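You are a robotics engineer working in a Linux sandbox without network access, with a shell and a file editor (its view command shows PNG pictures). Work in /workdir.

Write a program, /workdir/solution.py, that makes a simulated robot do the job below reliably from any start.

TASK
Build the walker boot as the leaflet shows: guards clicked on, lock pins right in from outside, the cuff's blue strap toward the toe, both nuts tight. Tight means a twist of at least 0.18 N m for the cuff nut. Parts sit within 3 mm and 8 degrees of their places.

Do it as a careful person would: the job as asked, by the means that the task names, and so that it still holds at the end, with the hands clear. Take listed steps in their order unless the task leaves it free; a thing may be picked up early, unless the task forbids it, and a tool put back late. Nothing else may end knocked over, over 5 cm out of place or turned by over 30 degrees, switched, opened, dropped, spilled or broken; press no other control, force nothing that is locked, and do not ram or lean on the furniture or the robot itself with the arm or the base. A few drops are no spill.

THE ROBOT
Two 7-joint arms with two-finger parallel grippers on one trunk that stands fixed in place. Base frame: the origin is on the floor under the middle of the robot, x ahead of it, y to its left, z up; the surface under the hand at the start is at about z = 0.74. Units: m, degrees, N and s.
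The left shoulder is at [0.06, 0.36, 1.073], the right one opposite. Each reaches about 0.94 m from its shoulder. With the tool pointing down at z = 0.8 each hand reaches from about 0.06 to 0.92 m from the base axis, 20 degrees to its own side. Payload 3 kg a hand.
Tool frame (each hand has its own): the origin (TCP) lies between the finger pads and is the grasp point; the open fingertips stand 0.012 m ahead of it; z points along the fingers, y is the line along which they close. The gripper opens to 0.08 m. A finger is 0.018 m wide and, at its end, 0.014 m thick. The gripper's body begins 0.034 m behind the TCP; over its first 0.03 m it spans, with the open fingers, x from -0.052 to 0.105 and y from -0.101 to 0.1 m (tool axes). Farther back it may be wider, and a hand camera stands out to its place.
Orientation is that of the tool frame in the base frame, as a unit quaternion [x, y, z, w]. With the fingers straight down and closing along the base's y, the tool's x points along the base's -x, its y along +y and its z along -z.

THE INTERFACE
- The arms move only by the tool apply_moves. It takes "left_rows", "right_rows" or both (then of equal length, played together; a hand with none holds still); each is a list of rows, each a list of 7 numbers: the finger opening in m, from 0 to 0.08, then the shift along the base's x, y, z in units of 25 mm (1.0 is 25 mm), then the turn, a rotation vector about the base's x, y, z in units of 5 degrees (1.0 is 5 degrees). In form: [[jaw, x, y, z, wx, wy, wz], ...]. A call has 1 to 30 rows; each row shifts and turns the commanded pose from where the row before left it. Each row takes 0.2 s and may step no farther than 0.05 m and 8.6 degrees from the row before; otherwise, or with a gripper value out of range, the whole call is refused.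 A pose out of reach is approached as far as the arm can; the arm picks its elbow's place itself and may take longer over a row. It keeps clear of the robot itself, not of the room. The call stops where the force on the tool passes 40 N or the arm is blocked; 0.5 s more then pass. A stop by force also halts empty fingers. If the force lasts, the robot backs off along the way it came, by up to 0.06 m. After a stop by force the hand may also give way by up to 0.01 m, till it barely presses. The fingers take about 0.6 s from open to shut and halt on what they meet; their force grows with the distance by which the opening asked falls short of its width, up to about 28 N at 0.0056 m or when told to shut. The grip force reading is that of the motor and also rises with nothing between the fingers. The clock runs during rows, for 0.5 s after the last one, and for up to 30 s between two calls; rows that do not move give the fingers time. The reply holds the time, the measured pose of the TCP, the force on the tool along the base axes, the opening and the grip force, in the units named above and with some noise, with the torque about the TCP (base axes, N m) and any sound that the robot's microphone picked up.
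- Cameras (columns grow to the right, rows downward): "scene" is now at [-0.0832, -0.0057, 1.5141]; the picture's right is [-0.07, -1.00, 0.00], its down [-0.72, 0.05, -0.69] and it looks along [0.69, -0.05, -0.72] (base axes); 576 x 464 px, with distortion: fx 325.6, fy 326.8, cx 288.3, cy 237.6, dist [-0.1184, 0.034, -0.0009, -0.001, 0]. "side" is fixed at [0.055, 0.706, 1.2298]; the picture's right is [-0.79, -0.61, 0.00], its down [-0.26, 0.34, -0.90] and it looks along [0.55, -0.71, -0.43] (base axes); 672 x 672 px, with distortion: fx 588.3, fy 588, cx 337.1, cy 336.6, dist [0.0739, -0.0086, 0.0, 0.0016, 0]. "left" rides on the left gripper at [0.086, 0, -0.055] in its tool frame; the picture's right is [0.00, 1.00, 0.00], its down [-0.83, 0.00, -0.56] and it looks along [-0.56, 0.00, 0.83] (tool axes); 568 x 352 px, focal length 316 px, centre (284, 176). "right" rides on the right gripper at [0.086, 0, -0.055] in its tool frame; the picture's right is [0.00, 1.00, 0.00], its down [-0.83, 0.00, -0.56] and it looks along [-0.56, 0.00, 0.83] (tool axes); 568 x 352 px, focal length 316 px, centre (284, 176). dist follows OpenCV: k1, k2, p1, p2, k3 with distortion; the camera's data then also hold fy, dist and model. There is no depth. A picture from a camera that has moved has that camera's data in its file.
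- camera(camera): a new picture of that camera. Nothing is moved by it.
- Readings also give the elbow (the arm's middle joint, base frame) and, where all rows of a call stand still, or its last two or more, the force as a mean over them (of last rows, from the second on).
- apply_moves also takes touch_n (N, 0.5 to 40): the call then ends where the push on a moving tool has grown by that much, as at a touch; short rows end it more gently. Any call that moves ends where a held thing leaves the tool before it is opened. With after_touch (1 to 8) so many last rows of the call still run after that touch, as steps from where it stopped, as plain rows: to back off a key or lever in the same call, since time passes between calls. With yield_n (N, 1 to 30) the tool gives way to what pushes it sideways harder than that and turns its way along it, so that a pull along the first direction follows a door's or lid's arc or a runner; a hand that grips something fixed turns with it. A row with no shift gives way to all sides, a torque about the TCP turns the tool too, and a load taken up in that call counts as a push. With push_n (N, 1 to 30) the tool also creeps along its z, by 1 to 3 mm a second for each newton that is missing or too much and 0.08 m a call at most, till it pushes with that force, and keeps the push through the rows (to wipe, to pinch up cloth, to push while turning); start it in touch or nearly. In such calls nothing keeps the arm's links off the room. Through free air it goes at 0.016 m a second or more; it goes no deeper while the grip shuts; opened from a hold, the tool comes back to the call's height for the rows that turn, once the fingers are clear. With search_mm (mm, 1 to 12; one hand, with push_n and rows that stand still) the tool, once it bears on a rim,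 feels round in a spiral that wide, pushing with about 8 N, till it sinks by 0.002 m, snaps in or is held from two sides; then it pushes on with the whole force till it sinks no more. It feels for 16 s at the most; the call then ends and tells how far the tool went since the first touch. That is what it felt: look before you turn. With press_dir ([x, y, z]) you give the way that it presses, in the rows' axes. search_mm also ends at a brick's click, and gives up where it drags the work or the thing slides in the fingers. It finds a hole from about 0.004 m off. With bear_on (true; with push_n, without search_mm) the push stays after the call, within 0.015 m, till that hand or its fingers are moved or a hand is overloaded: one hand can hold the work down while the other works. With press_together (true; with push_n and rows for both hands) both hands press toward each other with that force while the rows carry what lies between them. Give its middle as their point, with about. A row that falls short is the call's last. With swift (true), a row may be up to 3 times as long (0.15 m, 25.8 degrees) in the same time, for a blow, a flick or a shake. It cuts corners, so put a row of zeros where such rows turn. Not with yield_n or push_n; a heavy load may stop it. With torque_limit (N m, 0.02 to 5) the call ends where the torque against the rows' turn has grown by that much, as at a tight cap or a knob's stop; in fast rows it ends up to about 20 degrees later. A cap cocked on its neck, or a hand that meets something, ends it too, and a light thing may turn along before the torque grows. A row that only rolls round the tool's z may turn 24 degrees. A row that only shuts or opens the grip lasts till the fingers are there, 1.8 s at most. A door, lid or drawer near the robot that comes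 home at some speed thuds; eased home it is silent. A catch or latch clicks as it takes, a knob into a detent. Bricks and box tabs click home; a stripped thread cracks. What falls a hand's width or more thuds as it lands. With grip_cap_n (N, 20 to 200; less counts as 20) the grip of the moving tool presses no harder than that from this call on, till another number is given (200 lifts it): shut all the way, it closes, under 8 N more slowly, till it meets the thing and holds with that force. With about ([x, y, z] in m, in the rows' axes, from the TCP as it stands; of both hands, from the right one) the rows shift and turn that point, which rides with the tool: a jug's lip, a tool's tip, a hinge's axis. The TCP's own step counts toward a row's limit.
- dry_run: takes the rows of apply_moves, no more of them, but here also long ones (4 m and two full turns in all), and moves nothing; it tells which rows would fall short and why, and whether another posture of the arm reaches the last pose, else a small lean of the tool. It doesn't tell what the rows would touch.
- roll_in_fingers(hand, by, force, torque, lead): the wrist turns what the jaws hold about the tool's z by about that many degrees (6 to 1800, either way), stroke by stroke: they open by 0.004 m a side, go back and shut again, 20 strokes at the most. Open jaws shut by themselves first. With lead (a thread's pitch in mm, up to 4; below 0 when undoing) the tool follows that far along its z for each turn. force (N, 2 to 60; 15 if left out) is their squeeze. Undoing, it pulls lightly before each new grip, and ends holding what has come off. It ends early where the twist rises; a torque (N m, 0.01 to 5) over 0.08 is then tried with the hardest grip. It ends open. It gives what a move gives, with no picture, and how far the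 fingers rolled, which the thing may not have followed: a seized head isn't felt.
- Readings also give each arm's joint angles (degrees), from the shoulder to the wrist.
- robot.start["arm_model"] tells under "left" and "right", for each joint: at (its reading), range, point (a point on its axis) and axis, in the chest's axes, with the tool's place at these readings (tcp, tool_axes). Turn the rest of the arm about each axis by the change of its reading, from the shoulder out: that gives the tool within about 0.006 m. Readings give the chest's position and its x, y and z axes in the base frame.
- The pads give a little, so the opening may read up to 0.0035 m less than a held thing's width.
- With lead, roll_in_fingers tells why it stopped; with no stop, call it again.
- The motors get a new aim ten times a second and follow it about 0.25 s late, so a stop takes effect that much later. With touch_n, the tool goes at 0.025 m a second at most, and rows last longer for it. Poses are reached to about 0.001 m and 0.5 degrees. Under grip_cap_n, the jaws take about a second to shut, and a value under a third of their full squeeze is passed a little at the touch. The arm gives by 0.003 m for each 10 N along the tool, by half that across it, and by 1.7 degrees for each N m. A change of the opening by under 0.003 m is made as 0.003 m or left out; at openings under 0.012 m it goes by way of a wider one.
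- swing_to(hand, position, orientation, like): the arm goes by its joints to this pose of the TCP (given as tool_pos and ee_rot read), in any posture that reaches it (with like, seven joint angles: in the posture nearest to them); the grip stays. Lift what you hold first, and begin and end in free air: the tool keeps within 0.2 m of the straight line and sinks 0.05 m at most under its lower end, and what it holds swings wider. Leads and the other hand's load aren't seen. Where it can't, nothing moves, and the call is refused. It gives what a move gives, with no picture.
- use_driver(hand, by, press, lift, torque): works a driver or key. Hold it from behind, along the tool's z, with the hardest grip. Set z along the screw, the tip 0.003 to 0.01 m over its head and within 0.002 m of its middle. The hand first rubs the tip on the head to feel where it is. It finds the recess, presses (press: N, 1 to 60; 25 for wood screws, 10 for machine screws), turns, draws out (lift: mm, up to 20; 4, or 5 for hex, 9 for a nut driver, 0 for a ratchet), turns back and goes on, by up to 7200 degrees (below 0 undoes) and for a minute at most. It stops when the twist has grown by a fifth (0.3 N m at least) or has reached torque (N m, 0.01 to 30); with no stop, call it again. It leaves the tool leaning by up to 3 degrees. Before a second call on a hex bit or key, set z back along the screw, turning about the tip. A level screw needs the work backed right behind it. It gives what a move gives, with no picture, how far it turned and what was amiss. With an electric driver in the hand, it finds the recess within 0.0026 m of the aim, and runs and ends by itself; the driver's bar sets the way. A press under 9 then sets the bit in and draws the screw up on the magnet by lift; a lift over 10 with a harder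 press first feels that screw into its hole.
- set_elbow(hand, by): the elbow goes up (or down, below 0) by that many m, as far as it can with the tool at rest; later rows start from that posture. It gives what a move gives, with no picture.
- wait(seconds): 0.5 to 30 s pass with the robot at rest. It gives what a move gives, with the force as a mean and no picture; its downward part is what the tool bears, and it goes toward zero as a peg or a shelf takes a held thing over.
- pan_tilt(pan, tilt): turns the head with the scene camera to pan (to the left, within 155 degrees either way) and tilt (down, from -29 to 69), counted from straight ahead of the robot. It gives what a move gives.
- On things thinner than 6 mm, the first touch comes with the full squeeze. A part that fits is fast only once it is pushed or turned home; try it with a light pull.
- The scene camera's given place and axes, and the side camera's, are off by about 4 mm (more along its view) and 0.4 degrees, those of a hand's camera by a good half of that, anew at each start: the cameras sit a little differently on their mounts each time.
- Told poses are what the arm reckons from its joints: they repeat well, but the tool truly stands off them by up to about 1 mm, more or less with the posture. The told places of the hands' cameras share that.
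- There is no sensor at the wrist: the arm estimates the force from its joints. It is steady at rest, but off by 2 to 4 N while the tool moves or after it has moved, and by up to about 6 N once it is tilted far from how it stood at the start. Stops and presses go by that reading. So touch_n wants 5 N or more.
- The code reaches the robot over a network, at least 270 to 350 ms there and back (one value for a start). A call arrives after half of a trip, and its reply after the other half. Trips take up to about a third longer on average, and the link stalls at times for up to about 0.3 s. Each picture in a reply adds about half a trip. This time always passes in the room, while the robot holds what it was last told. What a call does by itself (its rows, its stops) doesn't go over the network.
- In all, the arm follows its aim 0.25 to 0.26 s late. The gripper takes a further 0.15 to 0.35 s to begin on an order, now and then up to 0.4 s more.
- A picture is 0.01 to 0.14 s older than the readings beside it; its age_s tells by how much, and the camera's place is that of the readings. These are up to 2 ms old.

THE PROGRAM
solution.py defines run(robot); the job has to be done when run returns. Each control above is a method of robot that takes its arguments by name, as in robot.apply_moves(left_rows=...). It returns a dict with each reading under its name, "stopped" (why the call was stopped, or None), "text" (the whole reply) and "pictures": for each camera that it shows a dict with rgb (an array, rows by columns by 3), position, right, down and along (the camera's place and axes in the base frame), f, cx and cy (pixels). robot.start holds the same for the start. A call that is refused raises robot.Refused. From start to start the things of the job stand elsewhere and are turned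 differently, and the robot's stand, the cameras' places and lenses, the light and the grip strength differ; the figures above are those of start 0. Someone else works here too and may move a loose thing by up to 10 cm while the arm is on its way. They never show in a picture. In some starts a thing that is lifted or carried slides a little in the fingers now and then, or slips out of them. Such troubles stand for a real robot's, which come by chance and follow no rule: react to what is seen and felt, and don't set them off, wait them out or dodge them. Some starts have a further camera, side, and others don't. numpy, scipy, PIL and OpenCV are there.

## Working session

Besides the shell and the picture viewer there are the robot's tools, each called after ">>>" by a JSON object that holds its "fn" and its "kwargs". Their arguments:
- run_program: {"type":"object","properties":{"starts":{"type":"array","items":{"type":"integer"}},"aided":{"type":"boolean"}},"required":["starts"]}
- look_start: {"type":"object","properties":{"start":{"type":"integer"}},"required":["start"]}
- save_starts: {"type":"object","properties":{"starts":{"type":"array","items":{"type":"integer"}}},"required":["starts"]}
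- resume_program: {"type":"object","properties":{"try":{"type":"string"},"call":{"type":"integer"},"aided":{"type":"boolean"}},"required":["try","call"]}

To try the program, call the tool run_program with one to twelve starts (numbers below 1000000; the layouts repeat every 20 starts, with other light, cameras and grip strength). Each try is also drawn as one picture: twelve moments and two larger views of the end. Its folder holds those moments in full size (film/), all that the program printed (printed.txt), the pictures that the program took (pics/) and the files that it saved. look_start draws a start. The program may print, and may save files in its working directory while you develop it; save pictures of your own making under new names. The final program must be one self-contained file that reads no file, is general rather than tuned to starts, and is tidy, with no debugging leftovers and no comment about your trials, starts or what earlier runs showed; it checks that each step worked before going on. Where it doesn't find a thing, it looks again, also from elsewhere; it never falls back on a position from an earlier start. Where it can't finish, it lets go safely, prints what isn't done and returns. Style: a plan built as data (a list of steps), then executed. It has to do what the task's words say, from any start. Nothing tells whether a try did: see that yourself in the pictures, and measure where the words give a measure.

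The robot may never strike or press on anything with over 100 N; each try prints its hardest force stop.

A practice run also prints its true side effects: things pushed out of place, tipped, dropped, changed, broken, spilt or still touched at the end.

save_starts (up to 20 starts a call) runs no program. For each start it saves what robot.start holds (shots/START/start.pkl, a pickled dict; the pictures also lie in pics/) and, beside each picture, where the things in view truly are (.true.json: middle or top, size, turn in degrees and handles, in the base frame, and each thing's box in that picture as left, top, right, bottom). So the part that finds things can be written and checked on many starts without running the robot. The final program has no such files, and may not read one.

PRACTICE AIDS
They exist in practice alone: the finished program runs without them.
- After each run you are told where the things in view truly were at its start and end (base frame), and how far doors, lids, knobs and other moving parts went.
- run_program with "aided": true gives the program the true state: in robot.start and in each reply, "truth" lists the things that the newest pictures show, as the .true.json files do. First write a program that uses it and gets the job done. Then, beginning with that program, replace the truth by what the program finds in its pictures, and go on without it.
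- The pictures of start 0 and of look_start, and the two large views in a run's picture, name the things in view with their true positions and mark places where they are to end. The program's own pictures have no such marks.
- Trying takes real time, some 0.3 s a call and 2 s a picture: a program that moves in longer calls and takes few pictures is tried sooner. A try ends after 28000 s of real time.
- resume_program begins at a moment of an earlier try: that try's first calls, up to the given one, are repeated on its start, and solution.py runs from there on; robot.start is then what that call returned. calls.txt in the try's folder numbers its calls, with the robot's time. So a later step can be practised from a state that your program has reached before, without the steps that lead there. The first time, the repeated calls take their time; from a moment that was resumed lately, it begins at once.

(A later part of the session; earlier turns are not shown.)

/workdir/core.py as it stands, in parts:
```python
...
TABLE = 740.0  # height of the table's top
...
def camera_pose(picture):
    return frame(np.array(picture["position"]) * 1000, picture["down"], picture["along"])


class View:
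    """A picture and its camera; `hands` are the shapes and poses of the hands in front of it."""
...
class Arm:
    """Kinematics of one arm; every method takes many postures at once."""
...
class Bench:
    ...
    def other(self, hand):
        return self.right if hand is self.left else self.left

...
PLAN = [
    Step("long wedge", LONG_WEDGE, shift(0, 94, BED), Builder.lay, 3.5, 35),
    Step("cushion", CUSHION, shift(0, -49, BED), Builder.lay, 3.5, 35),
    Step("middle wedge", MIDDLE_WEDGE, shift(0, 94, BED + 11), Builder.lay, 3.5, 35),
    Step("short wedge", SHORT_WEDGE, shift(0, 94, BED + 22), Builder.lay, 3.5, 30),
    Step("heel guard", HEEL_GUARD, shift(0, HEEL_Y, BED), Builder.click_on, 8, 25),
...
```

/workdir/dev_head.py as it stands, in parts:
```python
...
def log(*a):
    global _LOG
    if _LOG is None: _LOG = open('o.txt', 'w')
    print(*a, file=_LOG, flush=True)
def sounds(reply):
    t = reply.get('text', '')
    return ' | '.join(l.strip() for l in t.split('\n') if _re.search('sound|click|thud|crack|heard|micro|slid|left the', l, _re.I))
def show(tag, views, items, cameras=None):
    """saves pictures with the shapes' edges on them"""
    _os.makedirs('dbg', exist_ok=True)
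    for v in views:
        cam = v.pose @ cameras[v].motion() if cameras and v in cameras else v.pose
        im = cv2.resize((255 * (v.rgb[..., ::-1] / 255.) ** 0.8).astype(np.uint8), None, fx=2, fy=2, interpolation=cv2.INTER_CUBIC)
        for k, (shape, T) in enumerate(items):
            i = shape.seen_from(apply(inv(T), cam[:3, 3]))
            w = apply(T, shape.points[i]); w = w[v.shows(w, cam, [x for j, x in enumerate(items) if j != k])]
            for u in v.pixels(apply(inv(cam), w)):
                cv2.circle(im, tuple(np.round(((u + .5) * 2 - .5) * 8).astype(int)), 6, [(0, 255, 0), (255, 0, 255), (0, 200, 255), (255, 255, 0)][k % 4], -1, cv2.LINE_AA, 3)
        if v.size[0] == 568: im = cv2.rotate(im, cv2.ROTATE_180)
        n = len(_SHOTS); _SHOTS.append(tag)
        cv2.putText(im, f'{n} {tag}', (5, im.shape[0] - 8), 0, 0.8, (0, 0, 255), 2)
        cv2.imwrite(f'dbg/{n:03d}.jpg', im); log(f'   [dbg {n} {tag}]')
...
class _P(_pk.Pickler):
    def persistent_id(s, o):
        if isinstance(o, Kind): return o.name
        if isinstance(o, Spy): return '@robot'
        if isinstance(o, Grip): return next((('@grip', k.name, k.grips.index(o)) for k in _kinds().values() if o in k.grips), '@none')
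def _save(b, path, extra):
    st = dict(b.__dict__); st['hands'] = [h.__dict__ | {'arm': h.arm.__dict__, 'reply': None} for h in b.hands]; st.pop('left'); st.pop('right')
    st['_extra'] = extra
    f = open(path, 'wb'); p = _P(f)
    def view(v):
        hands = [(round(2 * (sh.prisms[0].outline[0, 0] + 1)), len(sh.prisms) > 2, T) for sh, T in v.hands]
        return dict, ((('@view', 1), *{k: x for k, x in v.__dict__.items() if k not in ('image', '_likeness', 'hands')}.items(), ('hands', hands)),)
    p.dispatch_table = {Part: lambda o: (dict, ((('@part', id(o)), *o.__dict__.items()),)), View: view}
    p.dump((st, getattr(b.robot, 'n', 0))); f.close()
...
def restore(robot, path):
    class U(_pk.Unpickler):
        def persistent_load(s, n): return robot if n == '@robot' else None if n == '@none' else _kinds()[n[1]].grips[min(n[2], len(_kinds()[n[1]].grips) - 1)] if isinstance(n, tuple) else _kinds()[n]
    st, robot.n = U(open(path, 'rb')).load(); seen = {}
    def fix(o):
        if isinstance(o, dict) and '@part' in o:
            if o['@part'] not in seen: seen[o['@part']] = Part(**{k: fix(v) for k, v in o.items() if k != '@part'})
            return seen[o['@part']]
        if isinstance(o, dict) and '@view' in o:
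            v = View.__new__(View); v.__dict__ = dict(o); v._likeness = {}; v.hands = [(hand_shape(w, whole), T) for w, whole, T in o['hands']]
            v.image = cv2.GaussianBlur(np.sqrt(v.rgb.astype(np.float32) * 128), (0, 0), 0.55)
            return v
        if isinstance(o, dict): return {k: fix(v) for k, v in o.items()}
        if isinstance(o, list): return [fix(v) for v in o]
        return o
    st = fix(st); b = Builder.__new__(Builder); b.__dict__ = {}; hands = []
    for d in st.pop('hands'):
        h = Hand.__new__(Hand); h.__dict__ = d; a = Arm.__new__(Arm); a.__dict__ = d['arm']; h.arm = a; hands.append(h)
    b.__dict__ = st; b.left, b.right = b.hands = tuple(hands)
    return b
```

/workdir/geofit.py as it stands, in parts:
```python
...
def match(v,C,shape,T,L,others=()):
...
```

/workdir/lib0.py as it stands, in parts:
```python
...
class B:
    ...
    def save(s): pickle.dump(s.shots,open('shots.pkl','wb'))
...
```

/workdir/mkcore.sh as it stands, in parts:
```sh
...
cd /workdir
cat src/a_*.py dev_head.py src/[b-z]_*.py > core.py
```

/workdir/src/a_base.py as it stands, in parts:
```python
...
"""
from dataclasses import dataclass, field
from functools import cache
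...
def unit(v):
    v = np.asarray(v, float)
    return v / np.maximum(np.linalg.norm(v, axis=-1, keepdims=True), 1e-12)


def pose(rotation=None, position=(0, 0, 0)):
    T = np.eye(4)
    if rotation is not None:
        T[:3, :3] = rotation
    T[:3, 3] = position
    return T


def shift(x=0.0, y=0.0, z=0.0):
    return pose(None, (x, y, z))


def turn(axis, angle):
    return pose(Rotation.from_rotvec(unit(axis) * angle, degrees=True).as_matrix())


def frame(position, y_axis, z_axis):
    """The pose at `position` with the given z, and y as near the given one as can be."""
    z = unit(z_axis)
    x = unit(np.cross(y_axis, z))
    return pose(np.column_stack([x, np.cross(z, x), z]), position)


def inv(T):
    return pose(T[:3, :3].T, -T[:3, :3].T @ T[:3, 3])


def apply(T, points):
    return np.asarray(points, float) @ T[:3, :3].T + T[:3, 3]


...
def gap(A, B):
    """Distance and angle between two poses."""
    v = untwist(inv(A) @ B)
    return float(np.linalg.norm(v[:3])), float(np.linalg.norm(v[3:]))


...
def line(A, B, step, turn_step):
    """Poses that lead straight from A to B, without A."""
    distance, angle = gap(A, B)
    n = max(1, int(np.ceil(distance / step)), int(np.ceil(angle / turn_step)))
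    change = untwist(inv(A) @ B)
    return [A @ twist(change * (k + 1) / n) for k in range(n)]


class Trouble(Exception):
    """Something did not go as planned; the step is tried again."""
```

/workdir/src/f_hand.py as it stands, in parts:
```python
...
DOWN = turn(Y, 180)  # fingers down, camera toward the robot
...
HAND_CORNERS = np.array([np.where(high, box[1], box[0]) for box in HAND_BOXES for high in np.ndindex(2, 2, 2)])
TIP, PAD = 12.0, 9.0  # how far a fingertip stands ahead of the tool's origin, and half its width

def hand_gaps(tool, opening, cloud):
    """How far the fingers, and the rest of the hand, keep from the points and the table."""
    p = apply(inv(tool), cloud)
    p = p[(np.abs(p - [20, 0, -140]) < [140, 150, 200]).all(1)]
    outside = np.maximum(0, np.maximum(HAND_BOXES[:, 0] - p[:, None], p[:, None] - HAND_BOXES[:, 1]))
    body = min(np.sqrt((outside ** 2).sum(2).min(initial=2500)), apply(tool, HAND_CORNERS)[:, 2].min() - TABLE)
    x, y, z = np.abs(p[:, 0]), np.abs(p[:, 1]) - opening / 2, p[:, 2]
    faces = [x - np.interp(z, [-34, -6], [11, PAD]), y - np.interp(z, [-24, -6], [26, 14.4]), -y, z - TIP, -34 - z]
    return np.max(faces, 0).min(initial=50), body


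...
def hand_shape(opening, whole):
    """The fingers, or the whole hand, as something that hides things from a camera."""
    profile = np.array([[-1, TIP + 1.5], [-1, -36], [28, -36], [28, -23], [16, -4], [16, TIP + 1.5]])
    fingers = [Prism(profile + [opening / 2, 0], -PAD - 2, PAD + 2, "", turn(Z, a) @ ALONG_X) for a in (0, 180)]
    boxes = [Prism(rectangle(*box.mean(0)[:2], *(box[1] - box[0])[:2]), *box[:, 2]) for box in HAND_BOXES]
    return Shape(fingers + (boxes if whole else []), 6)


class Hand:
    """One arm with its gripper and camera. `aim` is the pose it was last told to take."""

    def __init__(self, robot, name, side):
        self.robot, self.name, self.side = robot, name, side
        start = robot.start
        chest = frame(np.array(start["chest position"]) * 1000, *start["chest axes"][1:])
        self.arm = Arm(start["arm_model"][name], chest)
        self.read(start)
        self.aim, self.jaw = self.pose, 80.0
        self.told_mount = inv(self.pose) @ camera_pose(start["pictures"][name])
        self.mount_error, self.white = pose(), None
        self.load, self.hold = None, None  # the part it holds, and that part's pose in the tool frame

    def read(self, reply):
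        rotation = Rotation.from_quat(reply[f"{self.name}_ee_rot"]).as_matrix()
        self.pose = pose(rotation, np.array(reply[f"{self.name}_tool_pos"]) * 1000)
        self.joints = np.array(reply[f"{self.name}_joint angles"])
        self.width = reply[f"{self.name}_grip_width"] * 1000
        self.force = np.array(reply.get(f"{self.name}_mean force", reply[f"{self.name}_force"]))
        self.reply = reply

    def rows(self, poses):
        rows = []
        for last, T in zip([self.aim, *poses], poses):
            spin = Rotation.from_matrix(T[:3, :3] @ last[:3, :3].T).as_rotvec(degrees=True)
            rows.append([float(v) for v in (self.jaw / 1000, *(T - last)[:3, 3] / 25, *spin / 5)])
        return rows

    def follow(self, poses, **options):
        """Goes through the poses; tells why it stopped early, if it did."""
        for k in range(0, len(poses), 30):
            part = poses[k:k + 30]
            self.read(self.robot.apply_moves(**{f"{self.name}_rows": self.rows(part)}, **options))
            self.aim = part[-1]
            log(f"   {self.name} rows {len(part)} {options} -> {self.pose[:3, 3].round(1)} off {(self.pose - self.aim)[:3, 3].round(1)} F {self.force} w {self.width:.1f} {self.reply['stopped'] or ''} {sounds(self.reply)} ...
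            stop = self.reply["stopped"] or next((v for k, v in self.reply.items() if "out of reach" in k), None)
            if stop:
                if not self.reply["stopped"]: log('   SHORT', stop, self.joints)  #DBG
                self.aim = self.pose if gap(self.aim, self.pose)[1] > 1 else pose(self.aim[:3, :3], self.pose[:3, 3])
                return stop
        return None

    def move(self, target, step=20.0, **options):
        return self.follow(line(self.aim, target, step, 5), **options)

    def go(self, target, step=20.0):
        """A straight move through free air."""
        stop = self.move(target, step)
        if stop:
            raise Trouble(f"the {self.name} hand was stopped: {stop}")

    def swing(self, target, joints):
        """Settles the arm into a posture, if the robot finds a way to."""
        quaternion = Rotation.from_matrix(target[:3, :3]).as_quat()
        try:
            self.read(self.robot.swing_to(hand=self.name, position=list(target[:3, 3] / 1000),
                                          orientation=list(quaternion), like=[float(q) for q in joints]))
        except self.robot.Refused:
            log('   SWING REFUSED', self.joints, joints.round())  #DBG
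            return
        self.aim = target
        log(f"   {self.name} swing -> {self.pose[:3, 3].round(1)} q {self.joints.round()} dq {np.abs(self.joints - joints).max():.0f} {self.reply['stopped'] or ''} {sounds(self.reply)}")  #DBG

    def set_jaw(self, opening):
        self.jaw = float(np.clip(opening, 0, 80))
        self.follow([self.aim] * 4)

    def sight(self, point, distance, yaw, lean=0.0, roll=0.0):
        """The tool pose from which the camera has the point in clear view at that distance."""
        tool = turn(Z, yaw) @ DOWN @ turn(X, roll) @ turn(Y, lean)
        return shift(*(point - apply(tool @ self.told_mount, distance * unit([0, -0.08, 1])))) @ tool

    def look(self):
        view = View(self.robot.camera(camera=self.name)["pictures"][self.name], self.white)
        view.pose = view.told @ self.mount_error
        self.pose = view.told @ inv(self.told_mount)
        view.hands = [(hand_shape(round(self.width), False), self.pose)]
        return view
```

```bash
cd /workdir && cp -r src src_ctx3 && python3 - <<'E'
s=open('src/f_hand.py').read()
s=s.replace('''    faces = [x - np.interp(z, [-34, -6], [11, PAD]), y - np.interp(z, [-24, -6], [26, 14.4]), -y, z - TIP, -34 - z]
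    return np.max(faces, 0).min(initial=50), body
''','''    faces = [x - np.interp(z, [-34, -6], [11, PAD]), y - np.interp(z, [-24, -6], [26, FINGER]), -y, z - TIP, -34 - z]
    tips = tool[2, 3] + tool[2, 2] * TIP - np.abs(tool[2, :2]) @ [PAD, opening / 2 + FINGER] - TABLE
    return np.max(faces, 0).min(initial=min(50, tips)), body


def crowding(tools, opening, cloud):
    """A penalty for how close a hand comes to things in these poses; infinite if it would touch."""
    fingers, body = np.min([hand_gaps(tool, opening, cloud) for tool in tools], 0)
    return np.inf if fingers < -1 or body < 4 else max(0.0, 18 - body) / 10
''')
s=s.replace('''TIP, PAD = 12.0, 9.0  # how far a fingertip stands ahead of the tool's origin, and half its width''',
'''TIP, PAD, FINGER = 12.0, 9.0, 14.4  # a fingertip's lead on the tool's origin, half its width, and its thickness''')
a=s.index('class Hand:')
s=s[:a]+'''class Hand:
    """One arm with its gripper and camera. `aim` is the pose it was last told to take."""

    def __init__(self, robot, name, side):
        self.robot, self.name, self.side = robot, name, side
        start = robot.start
        chest = frame(np.array(start["chest position"]) * 1000, *start["chest axes"][1:])
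        self.arm = Arm(start["arm_model"][name], chest)
        self.read(start)
        self.aim, self.jaw = self.pose, 80.0
        self.told_mount = inv(self.pose) @ camera_pose(start["pictures"][name])
        self.mount_error, self.white, self.other = pose(), None, None
        self.load = self.grip = self.hold = None  # the part it holds, how, and the part's pose in the tool frame

    def read(self, reply):
        rotation = Rotation.from_quat(reply[f"{self.name}_ee_rot"]).as_matrix()
        self.pose = pose(rotation, np.array(reply[f"{self.name}_tool_pos"]) * 1000)
        self.joints = np.array(reply[f"{self.name}_joint angles"])
        self.width = reply[f"{self.name}_grip_width"] * 1000
        self.reply = reply

    def call(self, control, aims, **arguments):
        """Runs one of the robot's moves, which leaves hands at `aims`; tells why it stopped early, if it did."""
        reply = getattr(self.robot, control)(**arguments)
        stop = reply["stopped"] or next((text for key, text in reply.items() if "out of reach" in key), None)
        for hand in (self, self.other):
            hand.read(reply)
        for hand, aim in aims.items():
            straight = aim is not None and gap(aim, hand.pose)[1] < 1
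            hand.aim = aim if aim is not None and not stop else pose((aim if straight else hand.pose)[:3, :3], hand.pose[:3, 3])
        logcall(self, control, aims, arguments, reply, stop)  #DBG
        for hand in (self, self.other):
            if hand.load and hand.jaw == 0 and hand.width < hand.grip.width / 2:
                part, hand.load = hand.load, None
                part.pose, part.lost = hand.pose @ hand.hold, True
                raise Trouble(f"the {part.kind.name} slipped out of the fingers")
        return stop

    def rows(self, poses):
        rows = []
        for last, T in zip([self.aim, *poses], poses):
            spin = Rotation.from_matrix(T[:3, :3] @ last[:3, :3].T).as_rotvec(degrees=True)
            rows.append([float(v) for v in (self.jaw / 1000, *(T - last)[:3, 3] / 25, *spin / 5)])
        return {f"{self.name}_rows": rows}

    def follow(self, poses, **options):
        """Goes through the poses; tells why it stopped early, if it did."""
        for k in range(0, len(poses), 30):
            some = poses[k:k + 30]
            stop = self.call("apply_moves", {self: some[-1]}, **self.rows(some), **options)
            if stop:
                return stop
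        return None

    def move(self, target, step=20.0, **options):
        return self.follow(line(self.aim, target, step, 5), **options)

    def go(self, target, step=20.0):
        """A straight move through free air."""
        stop = self.move(target, step)
        if stop:
            raise Trouble(f"the {self.name} hand was stopped: {stop}")

    def swing(self, target, joints):
        """Settles the arm into a posture, if the robot finds a way to."""
        with suppress(self.robot.Refused):
            self.call("swing_to", {self: target}, hand=self.name, position=list(target[:3, 3] / 1000),
                      orientation=list(Rotation.from_matrix(target[:3, :3]).as_quat()), like=[float(q) for q in joints])

    def set_jaw(self, opening):
        self.jaw = float(np.clip(opening, 0, 80))
        self.follow([self.aim] * 4)

    def heard_click(self):
        return any(word in line for line in self.reply["text"].splitlines() if "heard" in line for word in ("snap", "click"))

    def shape(self):
        """The whole hand as a solid."""
        return hand_shape(round(self.width), True), self.pose

    def sight(self, point, distance, yaw, lean=0.0, roll=0.0):
        """The tool pose from which the camera has the point in clear view. Angles are mirrored for the right hand."""
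        tool = turn(Z, self.side * yaw) @ DOWN @ turn(X, self.side * roll) @ turn(Y, lean)
        return shift(*(point - apply(tool @ self.told_mount, distance * unit([0, -0.08, 1])))) @ tool

    def look(self):
        view = View(self.robot.camera(camera=self.name)["pictures"][self.name], self.white)
        view.pose = view.told @ self.mount_error
        self.pose = view.told @ inv(self.told_mount)
        view.hands = [(hand_shape(round(self.width), False), self.pose), self.other.shape()]
        return view
'''
open('src/f_hand.py','w').write(s)
s=open('src/a_base.py').read()
s=s.replace('from dataclasses','from contextlib import suppress\nfrom dataclasses')
open('src/a_base.py','w').write(s)

s=open('dev_head.py').read()
s=s.replace('def show(','''def logcall(hand, control, aims, arguments, reply, stop):
    o = {k: v for k, v in arguments.items() if 'rows' not in k and k not in ('position', 'orientation', 'like', 'hand')}
    n = [len(v) for k, v in arguments.items() if 'rows' in k]
    st = _re.sub(r'stopped in row (\\d+).*as was asked.*', r'TOUCH \\1', stop or '').split('; the commanded')[0]
    extra = {k: v for k, v in reply.items() if not _re.match('left_|right_|chest|text|stopped|time_s|pictures|head pan|truth', k)}
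    for h in aims:
        quiet = '.' if not (st or extra or sounds(reply) or o) else ' '
        log(f"  {quiet}{reply['time_s']:.0f} {h.name} {control[:5]} {n} {o or ''} {h.pose[:3, 3].round(1)} off {(h.pose - h.aim)[:3, 3].round(1)} F {reply.get(h.name + '_force')} w {h.width:.1f} {st} {extra or sounds(reply)}")
def show(''')
s=s.replace("h.__dict__ | {'arm': h.arm.__dict__, 'reply': None}","h.__dict__ | {'arm': h.arm.__dict__, 'reply': None, 'other': None}")
s=s.replace("b.left, b.right = b.hands = tuple(hands)","b.left, b.right = b.hands = tuple(hands); b.left.other, b.right.other = b.right, b.left")
s=s.replace("        if isinstance(o, Spy): return '@robot'","        if isinstance(o, Spy): return '@robot'\n        if isinstance(o, Step): return ('@step', PLAN.index(o))")
s=s.replace("return robot if n == '@robot' else None if n == '@none' else","return robot if n == '@robot' else None if n == '@none' else PLAN[n[1]] if n[0] == '@step' else")
open('dev_head.py','w').write(s)
E
cat > lo.sh <<'E'
#!/bin/sh
# lo.sh RUN [start]: the log without the plain moves
cat runs/0*$1_start$2/o.txt | grep -v "^  \.\|  travel \|\[dbg\|     trial\| search \|^   short" | cut -c1-${W:-180}
E
python3 - <<'E'
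from PIL import Image
import numpy as np
ims=[np.array(Image.open(f'/workdir/shots/{s}/pics/000_scene.png').convert('RGB')) for s in (11,14,2,15)]
Image.fromarray(np.vstack([np.hstack(ims[:2]),np.hstack(ims[2:])])).save('/workdir/v/a.png')
E
```

```text
(no output)
```

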